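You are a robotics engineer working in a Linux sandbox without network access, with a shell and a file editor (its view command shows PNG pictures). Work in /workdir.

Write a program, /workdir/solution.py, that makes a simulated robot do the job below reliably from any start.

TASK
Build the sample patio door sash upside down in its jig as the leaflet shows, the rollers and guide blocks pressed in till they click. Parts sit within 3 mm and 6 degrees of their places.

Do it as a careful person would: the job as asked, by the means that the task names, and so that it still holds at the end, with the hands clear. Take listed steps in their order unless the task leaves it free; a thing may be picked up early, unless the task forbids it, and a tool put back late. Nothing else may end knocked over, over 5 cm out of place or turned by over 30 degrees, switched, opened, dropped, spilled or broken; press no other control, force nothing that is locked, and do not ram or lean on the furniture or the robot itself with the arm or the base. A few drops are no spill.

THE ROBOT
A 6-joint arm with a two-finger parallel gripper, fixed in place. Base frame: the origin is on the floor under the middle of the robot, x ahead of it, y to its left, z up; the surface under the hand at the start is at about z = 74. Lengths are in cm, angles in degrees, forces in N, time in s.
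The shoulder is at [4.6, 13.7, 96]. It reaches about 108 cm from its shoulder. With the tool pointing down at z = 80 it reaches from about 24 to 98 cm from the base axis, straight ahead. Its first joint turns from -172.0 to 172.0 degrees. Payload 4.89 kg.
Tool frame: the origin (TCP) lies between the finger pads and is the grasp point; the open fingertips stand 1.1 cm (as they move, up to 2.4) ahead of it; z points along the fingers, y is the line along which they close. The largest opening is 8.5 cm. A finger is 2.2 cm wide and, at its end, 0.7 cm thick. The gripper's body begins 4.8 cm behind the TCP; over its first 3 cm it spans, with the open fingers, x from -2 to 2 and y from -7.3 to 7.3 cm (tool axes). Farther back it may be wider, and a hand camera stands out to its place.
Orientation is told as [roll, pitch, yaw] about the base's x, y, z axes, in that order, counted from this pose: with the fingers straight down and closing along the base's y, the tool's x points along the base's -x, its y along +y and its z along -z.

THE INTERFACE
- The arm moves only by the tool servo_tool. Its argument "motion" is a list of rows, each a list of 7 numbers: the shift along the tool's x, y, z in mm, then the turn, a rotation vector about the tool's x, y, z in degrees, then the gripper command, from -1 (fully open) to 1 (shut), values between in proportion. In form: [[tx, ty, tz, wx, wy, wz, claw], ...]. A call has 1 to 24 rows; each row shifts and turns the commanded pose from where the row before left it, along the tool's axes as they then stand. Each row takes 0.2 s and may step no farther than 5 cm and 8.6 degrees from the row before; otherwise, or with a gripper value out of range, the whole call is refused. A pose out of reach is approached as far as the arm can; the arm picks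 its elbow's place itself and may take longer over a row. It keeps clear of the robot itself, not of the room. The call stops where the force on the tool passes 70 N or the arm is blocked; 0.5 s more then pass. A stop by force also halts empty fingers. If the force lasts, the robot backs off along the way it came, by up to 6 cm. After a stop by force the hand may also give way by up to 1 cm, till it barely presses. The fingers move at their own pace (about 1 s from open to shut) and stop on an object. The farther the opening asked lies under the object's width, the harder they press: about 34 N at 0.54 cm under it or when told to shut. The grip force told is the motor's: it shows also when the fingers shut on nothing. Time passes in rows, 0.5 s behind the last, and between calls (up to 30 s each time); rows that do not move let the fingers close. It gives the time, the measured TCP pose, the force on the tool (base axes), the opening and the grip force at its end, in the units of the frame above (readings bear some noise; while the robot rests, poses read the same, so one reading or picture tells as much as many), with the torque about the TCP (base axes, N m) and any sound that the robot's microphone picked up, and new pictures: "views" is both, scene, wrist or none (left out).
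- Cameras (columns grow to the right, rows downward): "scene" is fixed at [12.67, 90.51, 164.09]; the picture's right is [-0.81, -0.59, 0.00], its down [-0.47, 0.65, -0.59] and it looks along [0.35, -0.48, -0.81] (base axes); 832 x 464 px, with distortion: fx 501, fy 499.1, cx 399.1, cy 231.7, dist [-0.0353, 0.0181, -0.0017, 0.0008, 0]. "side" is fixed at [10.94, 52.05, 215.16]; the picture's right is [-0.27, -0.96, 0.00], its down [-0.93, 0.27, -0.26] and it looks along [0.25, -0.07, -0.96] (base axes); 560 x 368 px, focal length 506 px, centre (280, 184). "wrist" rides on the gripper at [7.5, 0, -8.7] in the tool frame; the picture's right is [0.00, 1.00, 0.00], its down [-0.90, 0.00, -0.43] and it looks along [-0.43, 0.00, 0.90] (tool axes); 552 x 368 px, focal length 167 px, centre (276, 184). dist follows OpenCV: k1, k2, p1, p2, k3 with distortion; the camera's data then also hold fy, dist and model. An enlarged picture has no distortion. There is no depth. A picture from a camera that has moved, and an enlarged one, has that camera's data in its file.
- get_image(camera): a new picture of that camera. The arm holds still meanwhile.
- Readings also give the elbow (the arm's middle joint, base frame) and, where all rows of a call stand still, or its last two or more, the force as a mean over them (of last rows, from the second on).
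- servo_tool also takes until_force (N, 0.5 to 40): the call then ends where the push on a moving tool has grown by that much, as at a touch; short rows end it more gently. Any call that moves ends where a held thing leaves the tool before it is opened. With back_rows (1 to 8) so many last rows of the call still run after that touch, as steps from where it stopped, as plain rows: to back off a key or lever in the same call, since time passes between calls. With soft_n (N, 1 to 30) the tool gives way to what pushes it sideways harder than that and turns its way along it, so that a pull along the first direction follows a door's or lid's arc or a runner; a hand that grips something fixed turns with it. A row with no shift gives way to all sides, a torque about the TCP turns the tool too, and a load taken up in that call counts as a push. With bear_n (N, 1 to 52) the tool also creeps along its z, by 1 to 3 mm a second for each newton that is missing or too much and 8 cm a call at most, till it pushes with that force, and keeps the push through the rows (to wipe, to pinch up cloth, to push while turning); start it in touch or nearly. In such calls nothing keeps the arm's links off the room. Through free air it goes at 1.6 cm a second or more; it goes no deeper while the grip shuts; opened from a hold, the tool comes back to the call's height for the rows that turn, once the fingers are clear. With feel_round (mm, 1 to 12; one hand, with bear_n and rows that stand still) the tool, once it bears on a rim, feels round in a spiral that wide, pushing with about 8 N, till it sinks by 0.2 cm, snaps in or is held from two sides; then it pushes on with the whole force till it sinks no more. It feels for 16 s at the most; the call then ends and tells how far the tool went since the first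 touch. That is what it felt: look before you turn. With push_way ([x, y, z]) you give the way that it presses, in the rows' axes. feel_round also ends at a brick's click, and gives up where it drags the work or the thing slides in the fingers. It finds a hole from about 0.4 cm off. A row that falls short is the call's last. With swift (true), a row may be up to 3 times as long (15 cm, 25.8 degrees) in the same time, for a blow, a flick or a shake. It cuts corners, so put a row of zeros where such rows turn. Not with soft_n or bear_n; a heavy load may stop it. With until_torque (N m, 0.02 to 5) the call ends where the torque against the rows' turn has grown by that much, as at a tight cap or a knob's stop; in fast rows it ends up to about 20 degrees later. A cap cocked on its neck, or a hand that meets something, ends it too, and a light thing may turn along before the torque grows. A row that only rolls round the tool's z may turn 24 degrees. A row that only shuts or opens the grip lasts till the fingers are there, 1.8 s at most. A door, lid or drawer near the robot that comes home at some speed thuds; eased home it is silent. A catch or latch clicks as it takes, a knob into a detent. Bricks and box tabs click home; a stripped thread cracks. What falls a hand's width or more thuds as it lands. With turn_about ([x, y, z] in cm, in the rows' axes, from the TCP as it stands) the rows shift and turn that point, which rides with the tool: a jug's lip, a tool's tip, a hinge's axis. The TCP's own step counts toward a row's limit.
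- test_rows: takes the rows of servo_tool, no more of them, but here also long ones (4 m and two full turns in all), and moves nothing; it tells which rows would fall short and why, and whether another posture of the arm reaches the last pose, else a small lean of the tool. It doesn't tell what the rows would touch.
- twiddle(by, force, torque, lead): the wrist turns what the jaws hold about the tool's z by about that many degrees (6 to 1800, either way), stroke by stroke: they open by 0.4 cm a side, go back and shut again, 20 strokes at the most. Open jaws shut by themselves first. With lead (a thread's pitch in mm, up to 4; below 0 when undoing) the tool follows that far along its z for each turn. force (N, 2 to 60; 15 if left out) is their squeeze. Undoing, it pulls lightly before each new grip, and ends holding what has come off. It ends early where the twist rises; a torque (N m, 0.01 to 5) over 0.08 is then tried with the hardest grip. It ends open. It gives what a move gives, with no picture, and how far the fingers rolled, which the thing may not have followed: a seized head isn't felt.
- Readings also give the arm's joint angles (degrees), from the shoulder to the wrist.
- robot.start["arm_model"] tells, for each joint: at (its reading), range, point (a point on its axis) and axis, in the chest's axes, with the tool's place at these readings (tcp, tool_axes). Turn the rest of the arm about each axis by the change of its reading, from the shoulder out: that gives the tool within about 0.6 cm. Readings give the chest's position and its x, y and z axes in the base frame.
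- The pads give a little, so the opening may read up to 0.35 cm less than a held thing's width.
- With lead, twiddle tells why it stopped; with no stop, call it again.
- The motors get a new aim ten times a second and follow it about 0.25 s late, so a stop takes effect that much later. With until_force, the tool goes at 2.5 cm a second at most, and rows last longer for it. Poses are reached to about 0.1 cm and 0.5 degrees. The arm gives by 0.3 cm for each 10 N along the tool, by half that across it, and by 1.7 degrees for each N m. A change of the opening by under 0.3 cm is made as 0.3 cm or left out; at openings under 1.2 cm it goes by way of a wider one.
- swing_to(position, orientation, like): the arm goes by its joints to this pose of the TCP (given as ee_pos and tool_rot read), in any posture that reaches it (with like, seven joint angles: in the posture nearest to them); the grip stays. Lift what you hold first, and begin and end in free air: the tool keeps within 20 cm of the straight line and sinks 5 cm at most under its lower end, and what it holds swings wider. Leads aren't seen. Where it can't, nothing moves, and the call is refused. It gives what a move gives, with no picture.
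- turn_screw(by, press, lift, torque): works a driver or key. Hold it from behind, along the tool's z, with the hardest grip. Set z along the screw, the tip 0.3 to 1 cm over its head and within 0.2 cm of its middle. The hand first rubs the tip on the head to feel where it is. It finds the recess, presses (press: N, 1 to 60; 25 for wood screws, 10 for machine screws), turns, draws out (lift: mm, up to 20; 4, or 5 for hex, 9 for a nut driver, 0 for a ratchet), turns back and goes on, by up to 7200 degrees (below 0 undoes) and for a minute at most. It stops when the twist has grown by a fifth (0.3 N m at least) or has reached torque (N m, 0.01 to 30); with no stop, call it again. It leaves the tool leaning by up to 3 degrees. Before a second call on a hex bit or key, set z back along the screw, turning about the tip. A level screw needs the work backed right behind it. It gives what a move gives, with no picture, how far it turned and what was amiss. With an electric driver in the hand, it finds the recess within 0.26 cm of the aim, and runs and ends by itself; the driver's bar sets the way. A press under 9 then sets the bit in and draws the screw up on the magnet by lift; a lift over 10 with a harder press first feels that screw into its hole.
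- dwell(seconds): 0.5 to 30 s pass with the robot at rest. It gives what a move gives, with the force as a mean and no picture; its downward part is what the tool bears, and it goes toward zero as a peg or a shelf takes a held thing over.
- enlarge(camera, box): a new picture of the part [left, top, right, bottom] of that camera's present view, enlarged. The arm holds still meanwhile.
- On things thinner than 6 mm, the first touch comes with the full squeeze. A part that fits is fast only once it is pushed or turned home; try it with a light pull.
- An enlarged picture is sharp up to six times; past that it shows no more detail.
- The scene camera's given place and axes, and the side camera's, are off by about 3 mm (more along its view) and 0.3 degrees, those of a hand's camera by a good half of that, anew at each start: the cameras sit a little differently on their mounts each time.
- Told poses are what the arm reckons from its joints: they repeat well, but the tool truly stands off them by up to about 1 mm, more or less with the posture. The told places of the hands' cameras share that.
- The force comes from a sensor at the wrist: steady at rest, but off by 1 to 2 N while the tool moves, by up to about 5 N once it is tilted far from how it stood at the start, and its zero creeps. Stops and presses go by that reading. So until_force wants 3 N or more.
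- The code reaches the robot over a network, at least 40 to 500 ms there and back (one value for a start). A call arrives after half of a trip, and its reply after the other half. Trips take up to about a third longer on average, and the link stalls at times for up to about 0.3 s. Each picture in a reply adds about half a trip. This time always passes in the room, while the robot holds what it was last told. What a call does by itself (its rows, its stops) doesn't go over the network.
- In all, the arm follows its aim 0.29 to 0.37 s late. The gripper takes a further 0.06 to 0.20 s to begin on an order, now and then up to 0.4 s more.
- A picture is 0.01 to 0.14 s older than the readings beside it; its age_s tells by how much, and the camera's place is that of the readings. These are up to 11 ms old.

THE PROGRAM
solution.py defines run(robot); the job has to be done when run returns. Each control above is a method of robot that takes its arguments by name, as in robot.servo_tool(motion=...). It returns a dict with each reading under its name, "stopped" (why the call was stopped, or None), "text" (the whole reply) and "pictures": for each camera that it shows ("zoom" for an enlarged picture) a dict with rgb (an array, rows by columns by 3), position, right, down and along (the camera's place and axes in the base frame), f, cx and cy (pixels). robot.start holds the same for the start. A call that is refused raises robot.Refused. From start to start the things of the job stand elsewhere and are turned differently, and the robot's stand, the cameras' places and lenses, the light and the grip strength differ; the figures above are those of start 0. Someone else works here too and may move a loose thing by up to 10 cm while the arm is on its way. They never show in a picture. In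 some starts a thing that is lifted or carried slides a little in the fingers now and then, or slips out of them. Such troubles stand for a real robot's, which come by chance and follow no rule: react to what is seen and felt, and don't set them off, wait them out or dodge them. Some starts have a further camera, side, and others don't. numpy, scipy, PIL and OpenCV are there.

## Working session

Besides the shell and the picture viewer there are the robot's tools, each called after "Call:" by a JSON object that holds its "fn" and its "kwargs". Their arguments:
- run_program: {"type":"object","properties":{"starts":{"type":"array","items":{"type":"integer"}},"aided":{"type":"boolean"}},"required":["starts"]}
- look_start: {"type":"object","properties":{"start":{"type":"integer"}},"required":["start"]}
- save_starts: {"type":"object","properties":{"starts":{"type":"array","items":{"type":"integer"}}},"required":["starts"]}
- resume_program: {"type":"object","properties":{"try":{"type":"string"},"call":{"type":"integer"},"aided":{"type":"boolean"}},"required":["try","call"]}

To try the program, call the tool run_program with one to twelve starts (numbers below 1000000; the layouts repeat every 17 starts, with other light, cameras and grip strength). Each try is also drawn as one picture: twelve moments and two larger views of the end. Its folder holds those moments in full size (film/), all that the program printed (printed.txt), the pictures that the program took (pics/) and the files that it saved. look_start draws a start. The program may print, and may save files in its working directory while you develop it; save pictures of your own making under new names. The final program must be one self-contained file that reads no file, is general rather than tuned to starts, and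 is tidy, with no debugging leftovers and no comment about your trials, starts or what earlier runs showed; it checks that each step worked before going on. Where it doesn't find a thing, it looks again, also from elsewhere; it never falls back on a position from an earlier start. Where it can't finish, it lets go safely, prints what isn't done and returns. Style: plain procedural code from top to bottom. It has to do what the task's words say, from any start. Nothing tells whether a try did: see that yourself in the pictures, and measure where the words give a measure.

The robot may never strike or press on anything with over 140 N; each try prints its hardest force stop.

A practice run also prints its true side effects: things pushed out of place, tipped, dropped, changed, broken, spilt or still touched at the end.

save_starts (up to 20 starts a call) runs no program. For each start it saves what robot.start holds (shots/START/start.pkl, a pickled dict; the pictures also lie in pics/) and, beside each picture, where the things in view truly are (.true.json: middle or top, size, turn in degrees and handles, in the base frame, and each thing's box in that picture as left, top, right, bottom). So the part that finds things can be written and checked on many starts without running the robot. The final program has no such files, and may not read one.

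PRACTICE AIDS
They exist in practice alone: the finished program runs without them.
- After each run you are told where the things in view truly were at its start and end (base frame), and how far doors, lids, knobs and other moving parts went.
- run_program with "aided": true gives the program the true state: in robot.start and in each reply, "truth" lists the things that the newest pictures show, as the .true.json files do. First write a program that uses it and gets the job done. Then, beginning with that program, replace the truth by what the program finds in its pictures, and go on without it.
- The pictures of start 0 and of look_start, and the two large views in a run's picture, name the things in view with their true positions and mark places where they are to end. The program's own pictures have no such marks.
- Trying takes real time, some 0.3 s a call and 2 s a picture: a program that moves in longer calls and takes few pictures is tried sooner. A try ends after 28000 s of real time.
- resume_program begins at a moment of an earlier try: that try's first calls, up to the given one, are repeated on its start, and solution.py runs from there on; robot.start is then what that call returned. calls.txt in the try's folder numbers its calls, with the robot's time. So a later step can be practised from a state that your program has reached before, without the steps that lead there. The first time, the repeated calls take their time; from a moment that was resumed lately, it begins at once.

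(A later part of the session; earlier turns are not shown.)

```bash
cd /workdir && cat src/c_vision.py src/d_survey.py
```

```text
# ---------------------------------------------------------------- pictures

NOMINAL_MOUNT = frame((7.5, 0, -8.75), (0, -25.5, 0)) @ turned(z=90)


def view_of(picture, on_hand):
    """A picture with its camera. For the hand's camera it also holds where the tool was."""
    told = frame(picture['position'])
    told[:3, :3] = Rotation.from_matrix(np.array([picture[k] for k in ('right', 'down', 'along')]).T).as_matrix()
    return Record(image=picture['rgb'].astype('f4'), told=told, on_hand=on_hand,
                  focal=np.array([picture['f'], picture.get('fy', picture['f'])]),
                  centre=np.array([picture['cx'], picture['cy']]) - 0.5, dist=picture.get('dist'),
                  tool=told @ inv(NOMINAL_MOUNT), opening=arm.opening)


def camera_of(view):
    return view.told @ (arm.mount_error if view.on_hand else world.scene_error)


def project(view, points, camera=None):
    camera = camera_of(view) if camera is None else camera
    local = (points - camera[:3, 3]) @ camera[:3, :3]
    flat = local[..., :2] / np.maximum(local[..., 2:], 1e-3)
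    if view.dist is not None:
        r2 = (flat ** 2).sum(-1, keepdims=True)
        flat = flat * (1 + view.dist[0] * r2 + view.dist[1] * r2 ** 2)
    return flat * view.focal + view.centre


def sample(image, pixels, outside=np.nan):
    pixels = pixels.astype('f4')
    return cv2.remap(image, pixels[..., 0], pixels[..., 1], cv2.INTER_LINEAR, borderValue=(outside,) * 4)


def photo(zoom=1.75, middle=None):
    """An enlarged picture from the hand's camera, around a point or of all ahead of the fingers."""
    whole = arm.whole_view
    size = 2 * (whole.centre + 0.5)
    half = size / zoom / 2
    pixel = np.array([size[0] / 2, 0])
    if middle is not None:
        pixel = project(whole, np.asarray(middle), arm.aim @ NOMINAL_MOUNT)
    pixel = np.clip(pixel, half, size - half)
    reply = robot.enlarge(camera='wrist', box=[int(v) for v in (*pixel - half, *pixel + half)])
    view = view_of(reply['pictures']['zoom'], True)
    if arm.load:
        arm.load.pose = view.tool @ arm.hold
    return view


# ---------------------------------------------------------------- fitting shapes to edges

def hidden(points, eye, solids):
    covered = np.zeros(len(points), bool)
    for solid in solids:
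        if not len(points) or ((np.vstack([points, eye]) @ solid[:, :3].T).min(0) > solid[:, 3]).any():
            continue
        here, there = points @ solid[:, :3].T - solid[:, 3], solid[:, :3] @ eye - solid[:, 3]
        cross = here / np.where(np.abs(here - there) < 1e-9, 1e-9, here - there)
        enter = np.where(here > 0, np.where(there > 0, 2, cross), 0).max(1)
        leave = np.where((here <= 0) & (there > 0), cross, 1).min(1)
        covered |= enter < leave
    return covered


def blockers(view, *ignored):
    """The solids that may hide something in a view: the fingers and the other things."""
    boxes = [view.tool @ b for b in hand_boxes(view.opening)[4:]] if view.on_hand else []
    boxes += [t.pose @ b for t in others(*ignored) for b in t.kind.opaque]
    return np.array([solid_of(b) for b in boxes]).reshape(-1, 6, 4)


def edge_profiles(view, camera, shape, pose, reach, solids):
    """Spots on the visible edges of a shape, and the picture's contrast across each, within reach."""
    eye = apply(inv(pose), camera[:3, 3])
    scale = view.focal[0] / max((pose[:3, 3] - camera[:3, 3]) @ camera[:3, 2], 5)
    start, end, face, other_face = shape.edges.transpose(1, 0, 2)
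    counts = np.maximum(1, np.round(norm(end - start, axis=1) * scale / 7)).astype(int)
    edge = np.repeat(np.arange(len(counts)), counts)
    piece = (end - start)[edge] / counts[edge, None]
    spots = start[edge] + piece * (np.arange(len(edge)) - np.repeat(np.cumsum(counts) - counts, counts) + 0.5)[:, None]
    rays = unit(eye - spots)
    pixels = project(view, apply(pose, spots), camera)
    along = project(view, apply(pose, spots + 0.4 * piece), camera) - pixels
    seen = np.maximum((rays * face[edge]).sum(1), (rays * other_face[edge]).sum(1)) > 0.03
    seen &= ((pixels > 4) & (pixels < np.array(view.image.shape[1::-1]) - 5)).all(1) & (norm(along, axis=1) > 0.6)
    outside = (spots + 0.02 * (face + other_face)[edge])[seen]
    seen[seen] = ~hidden(outside, eye, shape.solids) & ~hidden(apply(pose, outside), camera[:3, 3], solids)
    if not seen.any():
        return None
    pixels, along = pixels[seen], along[seen]
    across = unit(along)[:, ::-1] * [1, -1]
    reach = max(reach * scale, 1.5)
    offsets = np.arange(-np.ceil(reach) - 3, np.ceil(reach) + 3.1, 0.5)
    strip = (pixels[:, None, None] + offsets[:, None, None] * across[:, None, None]
             + np.linspace(-1, 1, 5)[:, None] * along[:, None, None])
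    strip = np.clip(strip, 0, np.array(view.image.shape[1::-1]) - 1.01).reshape(len(pixels), -1, 2)
    colours = sample(view.image, strip, 0).reshape(len(pixels), -1, 5, 3).mean(2)
    contrast = 2 * norm(gaussian_filter1d(colours, 1.6, axis=1, order=1), axis=2)
    return Record(spots=spots[seen], pixels=pixels, across=across, offsets=offsets, contrast=contrast, reach=reach)


def match_edges(view, camera, shape, pose, reach, solids):
    """Adds to the profiles where the nearest clear edge of the picture lies, and how sure that is."""
    found = edge_profiles(view, camera, shape, pose, reach, solids)
    if found is None:
        return None
    contrast, offsets = found.contrast, found.offsets[1:-1]
    peaks = (contrast[:, 1:-1] >= contrast[:, :-2]) & (contrast[:, 1:-1] > contrast[:, 2:]) & (np.abs(offsets) <= found.reach)
    scores = peaks * contrast[:, 1:-1] ** 0.6 * np.exp(-1.2 * (offsets / found.reach) ** 2)
    best, rows = scores.argmax(1), np.arange(len(scores))
    before, peak, after = (contrast[rows, best + k] for k in range(3))
    offset = offsets[best] + 0.25 * (before - after) / np.minimum(before - 2 * peak + after, -1e-6)
    found.weight = (scores.max(1) > 0) * peak ** 2 / (peak ** 2 + 5 ** 2)
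    found.pixels = found.pixels + np.where(found.weight > 0, offset, 0)[:, None] * found.across
    return found


def fit_edges(layout, spread, reaches, guess=0):
    """Finds the values that make shapes fit the edges in pictures.

    layout(values) lists (view, camera, shape, pose, hiding solids); spread is how far each
    value may be from zero. Gives the values, and for each spot on the edges how well it then fits.
    """
    spread = np.array(spread, float)
    values = np.zeros(len(spread)) + guess
    for reach in reaches:
        matches = [match_edges(*item[:4], reach, item[4]) for item in layout(values)]
        if not any(matches):
            return values, np.zeros(1)

        def misses(trial):
            return np.concatenate([((project(view, apply(pose, m.spots), camera) - m.pixels) * m.across).sum(1)
                                   for (view, camera, _, pose, _), m in zip(layout(trial), matches) if m])

        sure = np.concatenate([m.weight for m in matches if m])
        tolerance = np.concatenate([np.full(len(m.weight), max(0.2 * m.reach, 0.5)) for m in matches if m])
        miss = misses(values)
        slopes = np.stack([(misses(values + 1e-3 * d) - miss) / 1e-3 for d in np.eye(len(values))], 1)
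        change = 0 * values
        for widen in (4, 3, 2, 1, 1, 1, 1):
            weight = sure / (1 + ((miss + slopes @ change) / (widen * tolerance)) ** 2)
            change = -np.linalg.solve(slopes.T @ (slopes * weight[:, None]) + np.diag(spread ** -2),
                                      slopes.T @ (weight * miss) + values / spread ** 2)
        values = values + change
    return values, sure * np.exp(-(miss + slopes @ change) ** 2 / 2)


def fit_pose(thing, pose, views, spread, reaches, pivot=None):
    """Refines the pose of a thing; spread is its freedom along and about the axes of the pivot or the room."""
    pivot = frame(pose[:3, 3]) if pivot is None else pivot
    solids = [blockers(view, thing) for view in views]
    free = np.nonzero(spread)[0]

    def placed(values):
        full = np.zeros(6)
        full[free] = values
        return pivot @ frame(full[:3], full[3:]) @ inv(pivot) @ pose

    values, fits = fit_edges(
        lambda values: [(v, camera_of(v), thing.kind.shape, placed(values), s) for v, s in zip(views, solids)],
        np.array(spread)[free], reaches)
    return Record(pose=placed(values), quality=fits.mean(), evidence=(fits - 0.3).sum(), count=len(fits))


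# ---------------------------------------------------------------- finding the bench

BENCH_DEPTH, BENCH_WIDTH = 48, 84
BENCH_TINT = np.array([0.05, -0.2])


def tints(image):
    """Brightness, red over green and blue over green, all as logarithms."""
    logs = np.log(image + 10)
    return np.stack([logs.mean(-1), logs[..., 0] - logs[..., 1], logs[..., 2] - logs[..., 1]], -1)


def grid(pose, half_x, half_y, cell):
    x, y = np.meshgrid(*[np.arange(-half + cell / 2, half, cell) for half in (half_x, half_y)], indexing='ij')
    return apply(pose, np.stack([x, y, 0 * x], -1))


def find_bench(view):
    """The pose of the middle of the beige bench top; its x points to the wall."""
    outline = np.zeros((BENCH_DEPTH + 8, BENCH_WIDTH + 8), 'f4')
    outline[4:-4, 4:-4] = 1
    front, sides = np.zeros_like(outline), np.zeros_like(outline)
    front[3:5, 4:-4] = 0.5 / BENCH_WIDTH
    sides[4:-4, [3, 4, -5, -4]] = 0.25 / BENCH_DEPTH
    patch = outline / outline.sum() - 0.5 * (1 - outline) / (1 - outline).sum()
    best = (-np.inf, None)
    for yaw in range(-15, 16, 3):
        points = grid(frame((60, 0, world.top), (0, 0, yaw)), 70, 120, 1)
        seen = tints(sample(view.image, project(view, points)))
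        beige = np.nan_to_num(np.exp(-(((seen[..., 1:] - BENCH_TINT) / 0.11) ** 2).sum(-1) / 2)).astype('f4')
        steps = [np.minimum(np.nan_to_num(norm(np.gradient(seen, axis=k), axis=-1)), 0.15).astype('f4') for k in (0, 1)]
        score = cv2.filter2D(beige, -1, patch) + cv2.filter2D(steps[0], -1, 2 * front) + cv2.filter2D(steps[1], -1, 2 * sides)
        if score.max() > best[0]:
            best = (score.max(), frame(points.reshape(-1, 3)[score.argmax()] - [0.5, 0.5, 0], (0, 0, yaw)))
    note('bench', float(best[0]), show(best[1]))  #DEV
    return best[1]


def keep_out_around(bench):
    """The wall, and the room that things on the neighbouring benches may take up."""
    back, side = BENCH_DEPTH / 2, BENCH_WIDTH / 2
    boxes = [box((back - 0.5, back + 40), (-200, 200), (-70, 150))]
    for sign in (-1, 1):
        boxes += [box((-back, back), sign * np.array([side + 2.5, side + 60]), (0, 11)),
                  box((4, back), sign * np.array([side + 6, side + 60]), (0, 33))]
    return bench @ np.array(boxes)


def looking(eye, target, yaw):
    """The tool pose with the camera at eye and the fingers parallel to its line of sight to the target."""
    sight = unit(target - eye)
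    lean = unit(np.cross([0, 0, -1], sight)) * np.degrees(np.arccos(-sight[2]))
    return frame(eye, lean) @ turned(z=yaw) @ POINTING_DOWN @ frame(-NOMINAL_MOUNT[:3, 3])


def usable(poses, carried, around, margin):
    joints, reached = joints_for(poses)
    boxes = arm_boxes(joints[reached], carried)
    reached[reached] = (clearance(boxes, around) > margin) & (lowest(boxes) > world.top + margin)
    return reached


def look_from(eye, target, yaw, zoom=1.75):
    """A picture of the target from the nearest spot to eye that the arm can get to, or None."""
    inward = unit((arm.shoulder - eye) * [1, 1, 0])
    shifts = sorted((inward * back + [0, 0, up] for back in range(0, 40, 3) for up in range(0, 20, 3)), key=norm)
    poses = np.array([looking(eye + shift, target, yaw) for shift in shifts])
    for pose in poses[usable(poses, carried_boxes(), obstacles(), 2.5)][:3]:
        if route(arm.aim, pose, carried_boxes(), obstacles()):
            travel(pose)
            return photo(zoom, target if zoom > 1.75 else None)
    return None


def survey_views(shift):
    """Pictures of the whole bench from a row of spots before it and a row above it."""
    spots = [(-25, -28), (6, -30), (6, -6), (-25, -4), (-25, 20), (5, 18), (2, 38), (-25, 40)]
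    ends = apply(world.bench, [(0, -30, 0), (0, 30, 0)])
    if norm(ends - arm.aim[:3, 3], axis=1).argmin():
        spots.reverse()
    views = [look_from(apply(world.bench, (x + shift, y - shift, 42)), apply(world.bench, (-5, 0.8 * y, 0)), 0) for x, y in spots]
    views = [view for view in views if view]
    for view in views:
        view.colours = colour_maps(view)
    return views


def calibrate(views):
    """Finds how the hand's camera really sits, from pictures of the jig with the hand turned different ways."""
    solids = [blockers(view, world.jig) for view in views]
    jig = fit_pose(world.jig, world.jig.pose, views[-4:], FLAT, (0.7, 0.5)).pose

    def poses(values):
        return frame(values[:3], values[3:6]), jig @ frame(values[6:9], (0, 0, values[9]))

    def layout(values):
        error, pose = poses(values)
        return [(view, view.told @ error, JIG.shape, pose, s) for view, s in zip(views, solids)]

    def attempt(x, y):
        return fit_edges(layout, [0.1] * 3 + [0.15] * 3 + [1, 1, 0.03, 3], (0.4, 0.3, 0.25, 0.15, 0.1, 0.1), np.r_[x, y, np.zeros(8)])

    values, fits = max(itertools.starmap(attempt, [(0, 0), *rectangle(0.25, 0.25)]), key=lambda fit: fit[1].mean())
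    note('calibration', values, float(fits.mean()))  #DEV
    arm.mount_error, world.jig.pose = poses(values)


# ---------------------------------------------------------------- finding things on the bench

CELL = 0.25
FLAT = (1, 1, 0, 0, 0, 8)


def ramp(values, low, high):
    return np.clip((values - low) / (high - low), 0, 1)


def against_bench(view):
    """The tints of a view, less those of the bare bench nearby."""
    seen = tints(cv2.GaussianBlur(view.image, (0, 0), 0.8))
    on_bench = sample(seen, project(view, grid(world.bench, 23, 41, 0.5))).reshape(-1, 3)
    on_bench = on_bench[norm(on_bench[:, 1:] - BENCH_TINT, axis=1) < 0.2]
    seen -= np.median(on_bench if len(on_bench) > 50 else seen.reshape(-1, 3), 0)
    for _ in range(2):
        small = seen[2::4, 2::4]
        bare = np.exp(-((small / [0.25, 0.035, 0.05]) ** 2).sum(-1, keepdims=True)).astype('f4')
        drift = cv2.GaussianBlur(small * bare, (0, 0), 10) / (cv2.GaussianBlur(bare, (0, 0), 10)[..., None] + 0.02)
        seen -= cv2.resize(drift, seen.shape[1::-1])
    return seen


def colour_maps(view):
    """For each colour, how well a pixel goes with it: 1 if it has it, 0 on the bench, 0.4 on other things."""
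    light, red, blue = against_bench(view).transpose(2, 0, 1)
    dark = ramp(3 * (red + blue) - light, 0.5, 0.75) * ramp(light, -0.25, -0.4)
    neutral = ramp(blue - red / 2, 0.05, 0.11)
    silver = neutral * ramp(light, -0.75, -0.55)
    maps = dict(dark=dark, silver=silver, white=silver * ramp(light, -0.3, -0.05), grey=silver * ramp(light, 0.2, 0),
                wood=ramp(red - blue, 0.12, 0.22) * ramp(light, -1.1, -0.8))
    other = 0.4 * np.max([neutral, *maps.values()], 0)
    return {colour: np.maximum(share, other).astype('f4') for colour, share in maps.items()}


def covered(view, things):
    """The pixels that the things and the fingers take up."""
    mask = np.zeros(view.image.shape[:2], 'u1')
    corners = np.array(list(itertools.product((-1, 1), repeat=3)))
    boxes = [t.pose @ b for t in things for b in t.kind.opaque]
    for some_box in boxes + list(view.tool @ hand_boxes(view.opening)[4:]):
        pixels = np.clip(project(view, apply(some_box, corners)), -9000, 9000)
        cv2.fillConvexPoly(mask, cv2.convexHull(np.round(pixels).astype('i4')), 1)
    return cv2.dilate(mask, np.ones((3, 3))) > 0


def colour_slice(views, maps, height):
    """How well all views agree on a colour, over a plane at some height above the bench."""
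    points = grid(raised(world.bench, height), BENCH_DEPTH / 2 + 3, BENCH_WIDTH / 2 + 9, CELL)
    corners = points[[0, 0, -1, -1], [0, -1, 0, -1]]
    cells = np.array([[0, 0], [1, 0], [0, 1], [1, 1]]) * (np.array(points.shape[1::-1]) - 1)
    logs = []
    for view, share in zip(views, maps):
        camera = camera_of(view)
        lens = np.array([[view.focal[0], 0, view.centre[0]], [0, view.focal[1], view.centre[1]], [0, 0, 1]])
        warp = np.linalg.lstsq(np.c_[cells, np.ones(4)], apply(inv(camera), corners) @ lens.T, rcond=None)[0].T
        logs.append(np.log(0.08 + cv2.warpPerspective(share, warp, points.shape[1::-1], borderValue=np.nan,
                                                      flags=cv2.INTER_LINEAR | cv2.WARP_INVERSE_MAP)))
    count = np.isfinite(logs).sum(0)
    return np.where(count > 0, np.exp((np.nansum(logs, 0) + 0.5 * np.log(0.3)) / (count + 0.5)) - 0.08, 0).astype('f4')


def rectangles_in(plane, half, yaws, wanted, open_sides=(0, 1, 2, 3)):
    """Where rectangles of a size stand out from a slice: (score, pose on the bench), best first."""
    span = int(norm(plane.shape)) + 1
    inner = np.maximum(np.round((np.array(half) - 0.2) / CELL).astype(int), 1)
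    near = inner + 3
    far = near + 3
    strips = [(near[0], far[0], -inner[1], inner[1]), (-far[0], -near[0], -inner[1], inner[1]),
              (-inner[0], inner[0], near[1], far[1]), (-inner[0], inner[0], -far[1], -near[1])]
    peaks, edge = [], far.max()
    for yaw in yaws:
        warp = cv2.getRotationMatrix2D((span / 2 - 0.5, span / 2 - 0.5), yaw, 1)
        warp[:, 2] += np.array(plane.shape[::-1]) / 2 - span / 2
        sums = cv2.integral(np.pad(cv2.warpAffine(plane, warp, (span, span), flags=cv2.INTER_LINEAR | cv2.WARP_INVERSE_MAP), edge),
                            sdepth=cv2.CV_32F)

        def mean(top, bottom, left, right):
            a, b, c, d = (sums[edge + i:edge + i + span, edge + j:edge + j + span] for i in (top, bottom) for j in (left, right))
            return (a - b - c + d) / ((bottom - top) * (right - left))

        sides = np.array([mean(*strips[k]) for k in open_sides])
        score = mean(-inner[0], inner[0], -inner[1], inner[1]) - 0.5 * (sides.max(0) + sides.mean(0))
        for _ in range(wanted):
            _, best, _, (column, row) = cv2.minMaxLoc(score)
            cv2.circle(score, (column, row), int(max(inner.min() * 2, inner.max(), 6)), -1, -1)
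            peaks.append((best, world.bench @ turned(z=yaw) @ frame(np.array([row - span / 2, column - span / 2, 0]) * CELL)))
    chosen = []
    for score, pose in sorted(peaks, key=lambda peak: -peak[0]):
        if score > 0.15 and all(norm(pose[:3, 3] - other[:3, 3]) > max(min(half), 0.5 * max(half), 1.5) for _, other in chosen):
            chosen.append((score, pose))
    return chosen[:wanted]


def same_pose(kind, a, b, distance=0.5, angle=10):
    return any(np.all(np.array(apart(a, b @ turn)) < (distance, angle)) for turn in kind.alike)


def resting_ways(kind):
    """Turns that bring each axis of a thing up, leaving out those that make no difference."""
    if kind in (JIG, HOLDER):
        return [turned()]
    return [turned(), turned(x=90), turned(y=90)][:2 if kind.half[0] == kind.half[1] else 3]


def standing(kind, way, foot):
    """The pose of a thing that stands in a way on a spot."""
    return foot @ frame((0, 0, np.abs(way[2, :3]) @ kind.half)) @ way


def flips(kind, pose, slack=0.01):
    """The pose of a thing, and the different ones in which it takes up the same room, give or take slack."""
    half, poses = extent(kind.bulk), [pose]
    for turn in [] if kind in (JIG, HOLDER) else CUBE_TURNS:
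        other = pose @ frame(kind.bulk[:3, 3]) @ turn @ frame(-kind.bulk[:3, 3])
        other = raised(other, lowest(pose @ kind.boxes) - lowest(other @ kind.boxes))
        on_wheel = kind is ROLLER and other[2, 2] < -0.5
        if np.abs(extent(turn @ kind.bulk) - half).max() < slack and not on_wheel and not any(same_pose(kind, other, p) for p in poses):
            poses.append(other)
    return poses


def colour_at(point, colour, views):
    shares = [sample(view.colours[colour], project(view, point)[None, None])[0, 0] for view in views]
    return np.mean([share for share in shares if np.isfinite(share)] or [0])


def best_fit(thing, poses, views, spread, reaches):
    """The best fit of a thing from several first guesses, whichever way round it is."""
    def worth(fit):
        wheel = colour_at(apply(fit.pose, (0, 0, 1.2)), 'wood', views) if thing.kind is ROLLER else 1
        return fit.evidence - abs(fit.evidence) * 0.7 * (1 - wheel)

    rough = max((fit_pose(thing, pose, views, spread, reaches[:-1]) for pose in poses), key=lambda fit: fit.evidence)
    return max((fit_pose(thing, pose, views, spread, reaches[1:]) for pose in flips(thing.kind, rough.pose)), key=worth)


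def candidates(kind, way, views, masks, wanted):
    """Things of a kind that may be resting in a way, each with a merit."""
    bulk = standing(kind, way, np.eye(4)) @ kind.bulk
    half = extent(bulk)
    maps = [np.where(mask, np.nan, view.colours[kind.colour]) for view, mask in zip(views, masks)]
    plane = colour_slice(views, maps, bulk[2, 3] + half[2] - 0.15)
    period = 90 if half[0] == half[1] else 180
    spots = rectangles_in(plane, half[:2], np.arange(0, period, np.clip(np.degrees(0.4 / half[:2].max()), 2, 12)), wanted)
    if half[:2].max() < 1.3 * half[:2].min() < 3:
        nudges = [turned(z=yaw) for yaw in range(0, period, 30)]
    else:
        nudges = [frame(np.eye(3)[half[:2].argmin()] * shift) for shift in (0, -0.45, 0.45)]
        nudges += [turned(z=yaw) for yaw in (-3, 3) if half[:2].max() > 4]
    upright_pane = kind is PANE and way[2, 2] > 0.5
    if upright_pane:
        spots += [(0.8, raised(t.pose, HOLDER_FLOOR)) for t in world.things if t.kind is HOLDER]
        nudges = [frame((shift, 0, 0), (lean, 0, 0)) for shift in (0, -0.8, 0.8) for lean in (-2, 2)]
    found = []
    for score, spot in spots:
        thing = Record(kind=kind, built=False)
        poses = [standing(kind, way, spot @ nudge @ frame(bulk[:3, 3] * [-1, -1, 0])) for nudge in nudges]
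        fit = best_fit(thing, poses, views, (1, 1, 0, 2, 2, 8) if upright_pane else FLAT, (0.6, 0.35, 0.2))
        thing.pose, thing.quality, thing.merit = fit.pose, fit.quality, score * fit.quality ** 2
        if abs(apply(inv(world.bench), fit.pose[:3, 3])[0]) < BENCH_DEPTH / 2 - 0.3:
            found.append(thing)
    return found


def missing(kind):
    return dict((k.name, count) for k, count in STOCK)[kind.name] - sum(t.kind is kind for t in world.things)


def search(kinds, views):
    """Adds to the known things those of the kinds that the views show."""
    for _ in range(2):
        masks = [covered(view, world.things) for view in views]
        found = [thing for kind in kinds if missing(kind) for way in resting_ways(kind)
                 for thing in candidates(kind, way, views, masks, missing(kind) + 1)]
        count = len(world.things)
        for thing in sorted(found, key=lambda t: -t.merit):
            taken = [t.pose @ t.kind.boxes for t in world.things if {t.kind.name, thing.kind.name} != {PANE.name, HOLDER.name}]
            free = clearance((thing.pose @ thing.kind.boxes)[None], np.concatenate(taken))[0] > -0.3
            if free and thing.merit > .04: note('   cand', thing.kind.name, show(thing.pose), float(thing.quality), float(thing.merit), missing(thing.kind))  #DEV
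            if free and missing(thing.kind) and thing.quality > 0.42 and thing.merit > 0.08:
                world.things.append(thing)
        if len(world.things) == count:
            break


def find_leaflet(views):
    plane = colour_slice(views, [view.colours['silver'] for view in views], 0.5)
    leaflet = Record(kind=LEAFLET, built=False, merit=0)
    for score, spot in rectangles_in(plane, (1.5, 21), np.arange(-30, 31, 2), 4, open_sides=(1, 3)):
        fit = fit_pose(leaflet, spot @ frame((-1.5, 0, 0)), views, FLAT, (1.5, 1, 0.6, 0.3))
        if abs(apply(inv(world.bench), fit.pose[:3, 3])[0]) < BENCH_DEPTH / 2 - 5 and score * fit.quality > leaflet.merit:
            leaflet.pose, leaflet.merit = fit.pose, score * fit.quality
    if leaflet.merit < 0.1:
        raise Trouble('the leaflet was not found')
    world.things.append(leaflet)
```

```bash
cd /workdir && cat src/e_grasp.py src/f_task.py
```

```text
# ---------------------------------------------------------------- choosing a grip

def handles_of(kind):
    """The blocks of a part that the pads can pinch, and spots on it to aim them at."""
    if kind is ROLLER:
        return [kind.bulk, box((-1.2, 1.2), (-0.42, 0.42), (0.45, 1.7))], [(0, 0, z) for z in (-0.7, -0.35, 0, 0.6, 1.2)]
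    if kind is GUIDE:
        return [box((-1.1, 1.1), (-1.1, 1.1), (0.1, 0.9)), box((-0.68, 0.68), (-0.68, 0.68), (-1.1, 0.1))], [(0, 0, 0.5)]
    if kind is SEAL:
        return [box((-1.8, 1.8), (-0.7, 0.7), (-1.2, 0)), box((-1.67, 1.67), (-0.57, 0.57), (0, 1))], [(0, 0, -0.6), (0, 0, 0.6)]
    ends = np.array([-1, 1]) * (kind.half[2] - 1)
    if kind is PANE:
        return [kind.bulk], [(x, 0, 0.9 * z) for x in (-6, -3, 0, 3, 6) for z in ends] + [(-7.2, 0, 0), (7.2, 0, 0)]
    if kind in (HEAD_RAIL, ROLLER_RAIL):
        return [kind.bulk], [(x, 0, z) for x in (-3, 0, 3) for z in ends]
    return [kind.bulk], [(0, 0, z) for z in (*ends, *ends / 2, 0)]


def grips_of(kind):
    """The ways to hold a part: tool poses in its frame, with width, middle of the contact and a cost."""
    blocks, spots = handles_of(kind)
    pad = grid(frame((0, 0, -1.8), (90, 0, 0)), 1.1, 1.8, 0.2).reshape(-1, 3)
    grips = []
    for axis, across in enumerate((turned(z=90), turned(), turned(x=90))):
        if kind.half[axis] > 3 or (axis == 2 and kind not in (HEAD_RAIL, ROLLER_RAIL)):
            continue
        for spot, angle, depth in itertools.product(spots, range(0, 360, 15), (-0.3, 0, 0.3, 0.6, 0.9, 1.2)):
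            tips = frame(spot * (1 - np.eye(3)[axis])) @ across @ turned(y=angle) @ frame((0, 0, depth))
            points = apply(tips, pad)
            widths = np.max([(np.abs(np.delete(apply(inv(b), points), axis, 1)) < 1).all(1) * 2 * b[axis, axis] for b in blocks], 0)
            touching = points[widths > max(widths.max() - 0.05, 0)]
            area = 0.04 * len(touching)
            tool = tips @ frame((0, 0, -fingertip(widths.max())))
            if area > 0.7 and clearance((tool @ hand_boxes(widths.max())[:4])[None], kind.boxes)[0] > 1:
                grips += [(tool @ turn, widths.max(), touching.mean(0), 2.5 / area + 0.1 * widths.max()) for turn in HALF_TURN]
    tools, widths, contacts, costs = map(np.array, zip(*grips))
    return Record(tools=tools, widths=widths, contacts=contacts, costs=costs)


def standoff(kind, pose, tool, width):
    """The tool drawn back along its fingers till they are clear of a part."""
    rise = (pose[2, 3] + np.abs(pose[2, :3]) @ kind.half + 2.5) - (tool[..., 2, 3] + fingertip(width) * tool[..., 2, 2])
    back = tool.copy()
    back[..., :3, 3] -= tool[..., :3, 2] * np.clip(rise / np.maximum(-tool[..., 2, 2], 0.5), 4, 9)[..., None]
    return back


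def grip_costs(thing, pose, rise, play):
    """What speaks against each grip on a part at a pose: lean, tight room, leverage and a poor view.

    rise is how far the part goes straight up from there, play how much wider the fingers open.
    """
    grips = thing.kind.grips
    tools = pose @ grips.tools
    lean = np.degrees(np.arccos(np.clip(-tools[:, 2, 2], -1, 1)))
    sight = unit(pose[:3, 3] - (tools @ NOMINAL_MOUNT)[:, :3, 3])
    costs = (lean / 30) ** 1.5 + 1.2 * (1 + sight[:, 2]) + 0.6 * norm((grips.contacts @ pose[:3, :3].T)[:, :2], axis=1)
    costs[(lean > 93) | (tools[:, 2, 3] + fingertip(grips.widths) * tools[:, 2, 2] - 1.1 * np.abs(tools[:, 2, 0]) < world.top + 0.1)] = np.inf
    exact = [t for t in others(thing) if t.built or t.kind is HOLDER]
    tight, loose = np.concatenate([t.pose @ t.kind.boxes for t in exact]), obstacles(thing, *exact)
    back = standoff(thing.kind, pose, tools, grips.widths)
    middle = tools.copy()
    middle[:, :3, 3] = (tools + back)[:, :3, 3] / 2
    widths, which = np.unique(grips.widths, return_inverse=True)
    gaps = np.full((2, len(tools)), 1.5)
    for poses, extra in ((tools, 0), (tools, play), (middle, play), (back, play), (frame((0, 0, rise)) @ tools, 0)):
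        left = np.nonzero(np.isfinite(costs))[0]
        if not len(left):
            break
        joints, reached = joints_for(poses[left])
        boxes = arm_boxes(joints, np.array([hand_boxes(min(w + extra, FULL_OPENING)) for w in widths])[which[left]])
        gaps[:, left] = np.minimum(gaps[:, left], [np.minimum(clearance(boxes, tight, 1.5), lowest(boxes) - world.top),
                                                   clearance(boxes, loose, 1.5)])
        costs[left] += np.where(reached, 0.02 * np.maximum(35 - joints[:, 2], 0), np.inf)
        costs[(gaps[0] < 0.13) | (gaps[1] < 0.2)] = np.inf
    return costs + 3 * np.maximum(0.4 - gaps[0], 0) + 2 * (1.5 - gaps[1]) ** 2


def lift_of(thing):
    return 3.0 if thing.kind is PANE else 1.5


def free_spots(thing, count):
    """Roomy spots on the bench within easy reach."""
    spots = np.array([frame(p) for p in grid(world.bench, BENCH_DEPTH / 2 - 8, BENCH_WIDTH / 2 - 10, 2).reshape(-1, 3)])
    room = clearance(spots[:, None] @ box((-0.1, 0.1), (-0.1, 0.1), (0, 12)), obstacles(thing), 13)
    worth = room - 0.2 * np.maximum(np.abs(norm(spots[:, :2, 3] - arm.shoulder[:2], axis=1) - 58) - 8, 0)
    worth -= 0.05 * norm(spots[:, :2, 3] - thing.pose[:2, 3], axis=1)
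    chosen = []
    for _ in range(count):
        chosen.append(spots[worth.argmax()])
        worth[norm(spots[:, :3, 3] - chosen[-1][:3, 3], axis=1) < 14] = -np.inf
    return chosen


def resting_places(thing):
    """Poses in which a part can be put down on the bench to be taken again with another grip."""
    kind, around, places = thing.kind, obstacles(thing), []
    ways = [way @ flip for way in (turned(), turned(x=90), turned(y=90)) for flip in (turned(), turned(x=180), turned(y=180))]
    for spot, way, yaw in itertools.product(free_spots(thing, 3), ways, range(0, 360, 30)):
        pose = standing(kind, way, spot @ turned(z=yaw))
        half = np.abs(way[:3, :3]) @ kind.half
        steady = half[:2].min() / half[2] > 0.1 and (kind not in (ROLLER, GUIDE) or way[2, 2] > -0.5 or kind is GUIDE)
        on_bench = (np.abs(apply(inv(world.bench), pose[:3, 3])) + extent(inv(world.bench) @ pose @ kind.boxes[0]))[0] < BENCH_DEPTH / 2
        if (steady and on_bench and not any(same_pose(kind, pose, p.pose) for p in places if p.spot is spot)
                and clearance((pose @ kind.boxes)[None], around)[0] > 2):
            places.append(Record(pose=pose, spot=spot, rise=1.5, cost=3 + 0.4 * half[2] / half[:2].min(), final=False))
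    return places


def plans_for(thing, goals):
    """Ways to move a part on, best first: to a goal or, where that is better, to a resting place on the way."""
    grips = thing.kind.grips
    wide, narrow = (grip_costs(thing, thing.pose, lift_of(thing), play) + 2 * (2 - play) for play in (2.0, 1.0))
    taking = grips.costs + np.minimum(wide, narrow)
    table = np.array([grip_costs(thing, goal.pose, goal.rise, 1.2) + goal.cost for goal in goals])
    rests = resting_places(thing) if np.isfinite(taking).any() and (taking + table).min() > 9 else []
    if rests:
        resting = np.array([grip_costs(thing, rest.pose, rest.rise, 1.6) for rest in rests])
        onward = table.min(0)
        for _ in range(3):
            via = resting + ((resting + grips.costs + onward).min(1) + [rest.cost for rest in rests])[:, None]
            onward = np.minimum(onward, via.min(0))
        goals, table = goals + rests, np.vstack([table, via])
    before = joints_for(thing.pose @ grips.tools)[0]
    taking += 0.002 * np.abs(before - joints_for(arm.aim)[0]).max(1)
    plans = []
    for goal, costs in zip(goals, table + taking):
        for k in np.argsort(costs)[:4]:
            if np.isfinite(costs[k]):
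                swing = np.abs(joints_for(goal.pose @ grips.tools[k])[0] - before[k]).max()
                plans.append(Record(thing=thing, goal=goal, cost=costs[k] + 0.002 * swing, tool=grips.tools[k], width=grips.widths[k],
                                    contact=grips.contacts[k], play=2.0 if wide[k] <= narrow[k] else 1.0))
    return sorted(plans, key=lambda plan: plan.cost)


def first_with_a_way(plans):
    """The first plan for which the arm has a clear way to the part, and with it to the goal."""
    for plan in plans[:16]:
        thing, goal = plan.thing, plan.goal
        opened = hand_boxes(min(plan.width + plan.play, FULL_OPENING))
        loaded = np.concatenate([hand_boxes(plan.width), inv(plan.tool) @ thing.kind.boxes])
        if (route(arm.aim, standoff(thing.kind, thing.pose, thing.pose @ plan.tool, plan.width), opened, obstacles())
                and route(raised(thing.pose, lift_of(thing)) @ plan.tool, raised(goal.pose, goal.rise) @ plan.tool, loaded, obstacles(thing))):
            return plan
    return None


# ---------------------------------------------------------------- the steps of the leaflet

def step_of(name, kind, place, bases, depth, yaw=0):
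    """place is the part's middle in the jig, bases what it goes into or onto, and depth how far."""
    return Record(name=name, kind=kind, place=frame(place, (0, 0, yaw)), bases=bases, depth=depth, clicks=kind in (ROLLER, GUIDE))


STEPS = [
    step_of('head rail', HEAD_RAIL, (0, 0, 2.4), ['jig'], 1.65),
    step_of('first lower peg', PEG, (-SOCKET, 0, 3.9), ['head rail'], 2.6),
    step_of('second lower peg', PEG, (SOCKET, 0, 3.9), ['head rail'], 2.6),
    step_of('first stile', STILE, (-SOCKET, 0, 10), ['head rail'], 2.4),
    step_of('second stile', STILE, (SOCKET, 0, 10), ['head rail'], 2.4, 180),
    step_of('pane', PANE, (0, 0, 9.9), ['first stile', 'second stile'], 12.8),
    step_of('first upper peg', PEG, (-SOCKET, 0, 15.9), ['first stile'], 2.6),
    step_of('second upper peg', PEG, (SOCKET, 0, 15.9), ['second stile'], 2.6),
    step_of('roller rail', ROLLER_RAIL, (0, 0, 18.2), ['first stile', 'second stile'], 2.4),
    step_of('first roller', ROLLER, (-ROLLER_POCKET, 0, 19.9), ['roller rail'], 2.35),
    step_of('second roller', ROLLER, (ROLLER_POCKET, 0, 19.9), ['roller rail'], 2.35),
    step_of('first guide block', GUIDE, (-SOCKET, 0, 20.3), ['roller rail'], 1.2),
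    step_of('second guide block', GUIDE, (SOCKET, 0, 20.3), ['roller rail'], 1.2),
    step_of('dust seal', SEAL, (0, 0, 20.4), ['roller rail'], 1.2),
]
HOVER = 2.0


def goal_of(step):
    """Where a part belongs, going by where the things that take it really stand."""
    bases = [world.built[name] for name in step.bases]
    if len(bases) == 1:
        return bases[0].pose @ inv(bases[0].place) @ step.place
    ends = np.array([base.pose[:3, 3] for base in bases])
    yaw = np.degrees(np.arctan2(*(ends[1] - ends[0])[1::-1]))
    return frame(ends.mean(0) + [0, 0, step.place[2, 3] - bases[0].place[2, 3]], (0, 0, yaw))


def goals_of(step):
    """The goal in all its equal turns; a small part may also be let go when it is short of its seat."""
    shorts = [0] if step.kind not in (ROLLER, GUIDE, SEAL) else np.arange(0, step.depth - 0.55, 0.3)
    return [Record(pose=raised(goal_of(step), short) @ turn, turn=turn, short=short,
                   rise=step.depth - short + HOVER, cost=1.5 * short, final=True)
            for turn in step.kind.alike for short in shorts]


# ---------------------------------------------------------------- taking and putting down

def close_ups(thing):
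    """Pictures of a part near the fingers, taken at rest. They also tell where the tool is."""
    settle(arm.aim)
    if thing.kind is STILE:
        views = [photo(3, apply(thing.pose, (0, 0, z))) for z in (-5, 5)]
    else:
        views = [photo(3, thing.pose[:3, 3] - [0, 0, 1]) if thing.kind.half[0] < 3 else photo()]
    arm.aim = views[-1].tool
    return views


def identify(thing):
    """Takes a close look at a loose part. Tells whether it lies as was thought."""
    views = close_ups(thing)
    fits = [fit_pose(thing, pose, views, FLAT, (0.5, 0.3, 0.15)) for pose in flips(thing.kind, thing.pose, 0.7)]
    fit = max(fits, key=lambda fit: fit.quality * (1.08 if fit is fits[0] else 1))
    note('look', thing.kind.name, show(fit.pose), np.array([f.quality for f in fits]), fit.count, 'shift', np.array(apart(fit.pose, thing.pose)), versus(thing, fit.pose))  #DEV
    if fit.quality < 0.45 or fit.count < 10:
        world.things = others(thing)
        raise Trouble(f'the {thing.kind.name} is not where it was')
    as_thought = fit is fits[0] and np.all(np.array(apart(fit.pose, thing.pose)) < (0.6, 8))
    thing.pose = fit.pose
    return as_thought


def pick(plan):
    """Takes a part and lifts it. Does not where a close look calls for another plan."""
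    thing = plan.thing
    set_opening(plan.width + plan.play)
    travel(standoff(thing.kind, thing.pose, thing.pose @ plan.tool, plan.width))
    if not identify(thing):
        return False
    tool = thing.pose @ plan.tool
    above = standoff(thing.kind, thing.pose, tool, plan.width)
    if not (settle(above) and move(tool, step=0.5, until_force=8)):
        move(above)
        raise Trouble(f'the fingers met something on their way to the {thing.kind.name}')
    set_opening(0)
    if abs(arm.opening - plan.width) > 0.35:
        set_opening(plan.width + plan.play)
        move(above)
        raise Trouble(f'the fingers did not get the {thing.kind.name}')
    arm.load, arm.hold, arm.contact, arm.snapped = thing, inv(plan.tool), apply(inv(plan.tool), plan.contact), False
    if not move(raised(arm.aim, lift_of(thing)), step=0.75):
        raise Trouble(f'the {thing.kind.name} did not come up')
    return True


def measure_hold():
    """Finds how the part lies in the fingers now; it may have slid. Gives the pictures."""
    load = arm.load
    load.pose = arm.aim @ arm.hold
    views = close_ups(load)
    pivot = arm.aim @ frame(arm.contact)

    def fit_from(x, z, angle):
        pose = pivot @ frame((x, 0, z), (0, angle, 0)) @ inv(pivot) @ load.pose
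        return fit_pose(load, pose, views, (0.2, 0.04, 0.15, 0.1, 2, 0.3), (0.4, 0.25, 0.12, 0.08, 0.05), pivot)

    fit = fit_from(0, 0, 0)
    slid = max(itertools.starmap(fit_from, itertools.product((-0.5, 0, 0.5), (-0.3, 0.3, 0.9), (-12, -5, 0, 5, 12))),
               key=lambda fit: fit.quality * (fit.count > 0.6 * 20))
    note('  alt', float(fit.quality), float(slid.quality), np.array(apart(fit.pose, slid.pose)), versus(load, slid.pose))  #DEV
    if slid.quality > fit.quality + 0.06:
        fit = slid
    change = inv(pivot) @ fit.pose @ inv(load.pose) @ pivot  #DEV
    note('hold', load.kind.name, change[:3, 3], turn_of(change), float(fit.quality), fit.count, versus(load, fit.pose))  #DEV
    load.pose, arm.hold = fit.pose, inv(arm.aim) @ fit.pose
    return views


def release():
    """Opens the fingers and draws them back from the part."""
    thing, width = arm.load, arm.opening
    thing.pose, arm.load = arm.aim @ arm.hold, None
    set_opening(width + 1.2)
    move(standoff(thing.kind, thing.pose, arm.aim, width))


def put_down(rest):
    """Sets the held part on the bench."""
    thing = arm.load
    travel(raised(rest.pose, rest.rise) @ inv(arm.hold))
    measure_hold()
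    seat = rest.pose @ inv(arm.hold)
    settle(raised(seat, 0.6))
    move(raised(seat, -0.4), step=0.2, until_force=4)
    release()
    thing.pose = rest.pose
    identify(thing)


# ---------------------------------------------------------------- fitting a part

TRIALS = [(0, 0, 0), (0, 0, 0), (0.15, 0, 0), (-0.15, 0, 0), (0, 0.15, 0), (0, -0.15, 0), (0, 0, 1), (0, 0, -1),
          (0.15, 0.15, 0), (-0.15, -0.15, 0), (0.15, -0.15, 0), (-0.15, 0.15, 0)]


def height_over(pose):
    return arm.reply['ee_pos'][2] - pose[2, 3]


def line_up(step, turn, trial):
    """Measures the held part and what takes it, and brings it over its place. Gives the tool's pose at the seat."""
    views = measure_hold()
    for base in (world.built[name] for name in step.bases):
        fit = fit_pose(base, base.pose, views, (0.03, 0.03, 0, 0, 0, 0.1), (0.25, 0.12, 0.08))
        note('base', base.kind.name, (fit.pose - base.pose)[:3, 3], apart(fit.pose, base.pose)[1], float(fit.quality), fit.count, versus(base, fit.pose))  #DEV
        if fit.quality > 0.4:
            base.pose = fit.pose
    seat = goal_of(step) @ frame((*trial[:2], 0), (0, 0, trial[2])) @ turn @ inv(arm.hold)
    if not usable([raised(seat, step.depth - 0.6)], hand_boxes(arm.opening), obstacles(), 0)[0]:
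        raise Trouble(f'the {step.name} has slid too far in the fingers')
    move(raised(seat, step.depth + 1.5))
    settle(raised(seat, step.depth + 0.4))
    return seat


def insert(step, goal):
    """Leads the held part into its place and lets go of it."""
    travel(raised(goal.pose, goal.rise) @ inv(arm.hold))
    for trial in TRIALS:
        seat = line_up(step, goal.turn, trial)
        move(raised(seat, step.depth - 0.6), step=0.125, until_force=5)
        note('ENTRY', step.name, trial, step.depth - height_over(seat))  #DEV
        if height_over(seat) < step.depth - 0.35:
            move(raised(seat, goal.short - 0.2), step=0.5 if step.depth > 5 else 0.25, until_force=10)
            note('MISS', height_over(seat), 'short', goal.short)  #DEV
            if height_over(seat) < max(min(1.2, step.depth - 0.7), goal.short + 0.2):
                release()
                return
        move(raised(seat, step.depth + 1.2), step=0.75)
    raise Trouble(f'the {step.name} would not go in')


def press(step, thing):
    """Pushes a part home with the shut fingertips, and feels whether it is at its seat."""
    rail = step.kind in (HEAD_RAIL, ROLLER_RAIL)
    set_opening(0)
    for x in (-8.6, 8.6) if rail else (0,):
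        spot = goal_of(step) @ frame((x, 0, step.kind.half[2] + fingertip(0)))
        tops = np.array([spot @ turned(z=yaw + 90 * rail) @ POINTING_DOWN for yaw in (0, 180, 90, -90)])
        swing = np.abs(joints_for(tops)[0] - joints_for(arm.aim)[0]).max(1) + [0, 0, 200, 200]
        top = tops[np.where(usable(tops, hand_boxes(0), obstacles(thing), 0), swing, np.inf).argmin()]
        above = raised(top, max(thing.pose[2, 3] - goal_of(step)[2, 3], 0) + 2)
        travel(above)
        settle(above)
        move(raised(top, -0.6), step=0.2, until_force=7)
        note('PRESS', step.name, 7, height_over(top))  #DEV
        for force in (20, 32, 40) if step.clicks and -0.4 < height_over(top) < 0.5 else ():
            if not arm.snapped:
                move(raised(top, -2), step=0.15, until_force=force)
                note('PRESS', step.name, force, height_over(top), arm.snapped)  #DEV
        height = height_over(top)
        move(raised(top, max(height, 0) + 2.5))
    if not -0.3 < height < 0.22:
        raise Trouble(f'the {step.name} is not at its seat')


def finish(step, thing):
    """Sees that a part is in its place, presses it home where that is needed, and counts it as built."""
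    thing.pose = goal_of(step)
    views = close_ups(thing)
    fit = max((fit_pose(thing, raised(thing.pose, height), views, (0.05, 0.05, 0.2, 0.5, 0.5, 0.5), (0.3, 0.2, 0.12, 0.08))
               for height in (0, 0.5, 1)), key=lambda fit: fit.quality)
    note('placed', step.name, (fit.pose - thing.pose)[:3, 3], turn_of(inv(thing.pose) @ fit.pose), float(fit.quality), fit.count, versus(thing, fit.pose))  #DEV
    if step.clicks or fit.quality < 0.5 or not same_pose(step.kind, fit.pose, thing.pose, 0.25, 2 if step.kind.half[0] < 3 else 1):
        thing.pose = fit.pose
        press(step, thing)
        thing.pose = goal_of(step)
    else:
        thing.pose = fit_pose(thing, thing.pose, views, (0.05, 0.05, 0, 0, 0, 0.5), (0.3, 0.12, 0.08)).pose
    thing.built, thing.place, world.built[step.name] = True, step.place, thing


def work_on(step):
    """Moves a part for a step on by one grip: to its place, or to where it can be taken better."""
    loose = [thing for thing in world.things if thing.kind is step.kind and not thing.built]
    if not loose:
        raise Trouble(f'no {step.kind.name} was found')
    plan = first_with_a_way(sorted((plan for thing in loose for plan in plans_for(thing, goals_of(step))), key=lambda plan: plan.cost))
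    if plan is None:
        raise Trouble(f'there is no way to take the {step.name}')
    note('STEP', step.name, float(plan.cost), 'pick', show(plan.thing.pose @ plan.tool), 'place', show(plan.goal.pose @ plan.tool), plan.width, plan.goal.final)  #DEV
    if not pick(plan):
        return
    if plan.goal.final:
        insert(step, plan.goal)
        finish(step, plan.thing)
    else:
        put_down(plan.goal)


# ---------------------------------------------------------------- recovering

def search_all(views):
    for kinds in ([HOLDER], [HEAD_RAIL, ROLLER_RAIL, PANE, STILE], [PEG, ROLLER, GUIDE, SEAL]):
        search(kinds, views)


def survey(shift):
    """Looks over the bench, forgets the loose things that have gone and finds those that are missing."""
    views = survey_views(shift)
    for thing in world.things:
        if not thing.built and thing.kind is not LEAFLET:
            fit = fit_pose(thing, thing.pose, views, FLAT, (0.3, 0.2))
            thing.pose, thing.quality = fit.pose, fit.quality
            if fit.quality < .6: note('   refit', thing.kind.name, float(fit.quality), versus(thing, fit.pose))  #DEV
    world.things = [t for t in world.things if t.built or t.kind is LEAFLET or t.quality > 0.5]
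    search_all(views)
    note('survey: missing', [k.name for k, _ in STOCK if missing(k)], [(t.kind.name, versus(t, t.pose)) for t in world.things if off(t)])  #DEV


def lay_aside():
    """Puts the held part on the bench, whichever way it can be put down with the grip that it has."""
    thing = arm.load
    for rest in sorted(resting_places(thing), key=lambda rest: rest.cost + (rest.pose @ inv(arm.hold))[2, 2] * 10):
        tool = rest.pose @ inv(arm.hold)
        if (usable([tool], hand_boxes(arm.opening + 1.2), obstacles(), 0.05)[0]
                and route(arm.aim, raised(tool, rest.rise), carried_boxes(), obstacles())):
            return put_down(rest)
    raise Trouble(f'there is no place to put the {thing.kind.name} down')


def withdraw():
    """Raises the empty hand above all that is on the bench."""
    rise = max(world.top + 24 - arm.aim[2, 3], 4)
    inward = unit((arm.shoulder - arm.aim[:3, 3]) * [1, 1, 0])
    for shift in ([0, 0, rise], inward * 8 + [0, 0, rise], inward * 16 + [0, 0, rise], [0, 0, 4]):
        if joints_for(frame(shift) @ arm.aim)[1][0] and route(arm.aim, frame(shift) @ arm.aim, carried_boxes(), obstacles()):
            return travel(frame(shift) @ arm.aim)


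def recover(count):
    if arm.load:
        lay_aside()
    withdraw()
    survey((0, 4, -4)[count % 3])


# ---------------------------------------------------------------- the job

def look_around():
    """Finds the bench, the leaflet, the jig and the parts."""
    world.bench = find_bench(view_of(robot.start['pictures']['scene'], False))
    unknown = [box((9, 24), (-5, 42), (0, 15)), box((13, 24), (-5, 42), (0, 31)), box((-24, 24), (-42, 42), (0, 15))]
    world.keep_out = np.concatenate([keep_out_around(world.bench), world.bench @ np.array(unknown)])
    views = survey_views(0)
    find_leaflet(views)
    search([JIG], views)
    world.jig = world.built['jig'] = world.things[-1]
    world.jig.built, world.jig.place = True, np.eye(4)
    middle = world.jig.pose[:3, 3]
    calibrate(views + [view for view in (look_from(middle + [0, 0, 28], middle, yaw) for yaw in (-100, -15, 70, 155)) if view])
    world.top = world.bench[2, 3] = world.jig.pose[2, 3]
    search_all(views)
    world.keep_out = keep_out_around(world.bench)


def build():
    """Does the steps in their order. After a trouble it looks over the bench again."""
    for step in STEPS:
        troubles = 0
        for _ in range(30):
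            if step.name in world.built:
                break
            try:
                if world.upset:
                    recover(troubles - 1)
                    world.upset = False
                    dump('recovered')  #DEV
                work_on(step)
            except Trouble as trouble:
                note('TROUBLE', trouble)  #DEV
                troubles, world.upset = troubles + 1, True
                dump('trouble')  #DEV
                if troubles > 6:
                    raise
        dump(step.name)  #DEV
        if step.name not in world.built:
            raise Trouble(f'the {step.name} could not be brought to its place')


def run(the_robot):
    global robot
    robot = the_robot
    robot = Counted(the_robot)  #DEV
    vars(arm).update(reply=robot.start, claw=-1.0, opening=FULL_OPENING, load=None, snapped=False,
                     mount_error=np.eye(4), shoulder=np.array([6.0, 0, 96]))
    arm.whole_view = view_of(robot.start['pictures']['wrist'], True)
    arm.aim = arm.whole_view.tool
    vars(world).update(top=74.0, scene_error=np.eye(4), things=[], built={}, upset=False)
    for kind, _ in STOCK[2:]:
        kind.grips = grips_of(kind)
    try:
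        look_around()
        build()
    except Trouble as trouble:
        print('Stopped:', trouble)
    withdraw()
    left = [step.name for step in STEPS if step.name not in world.built]
    print('Not done: ' + ', '.join(left) if left else 'The sash is built.')
```

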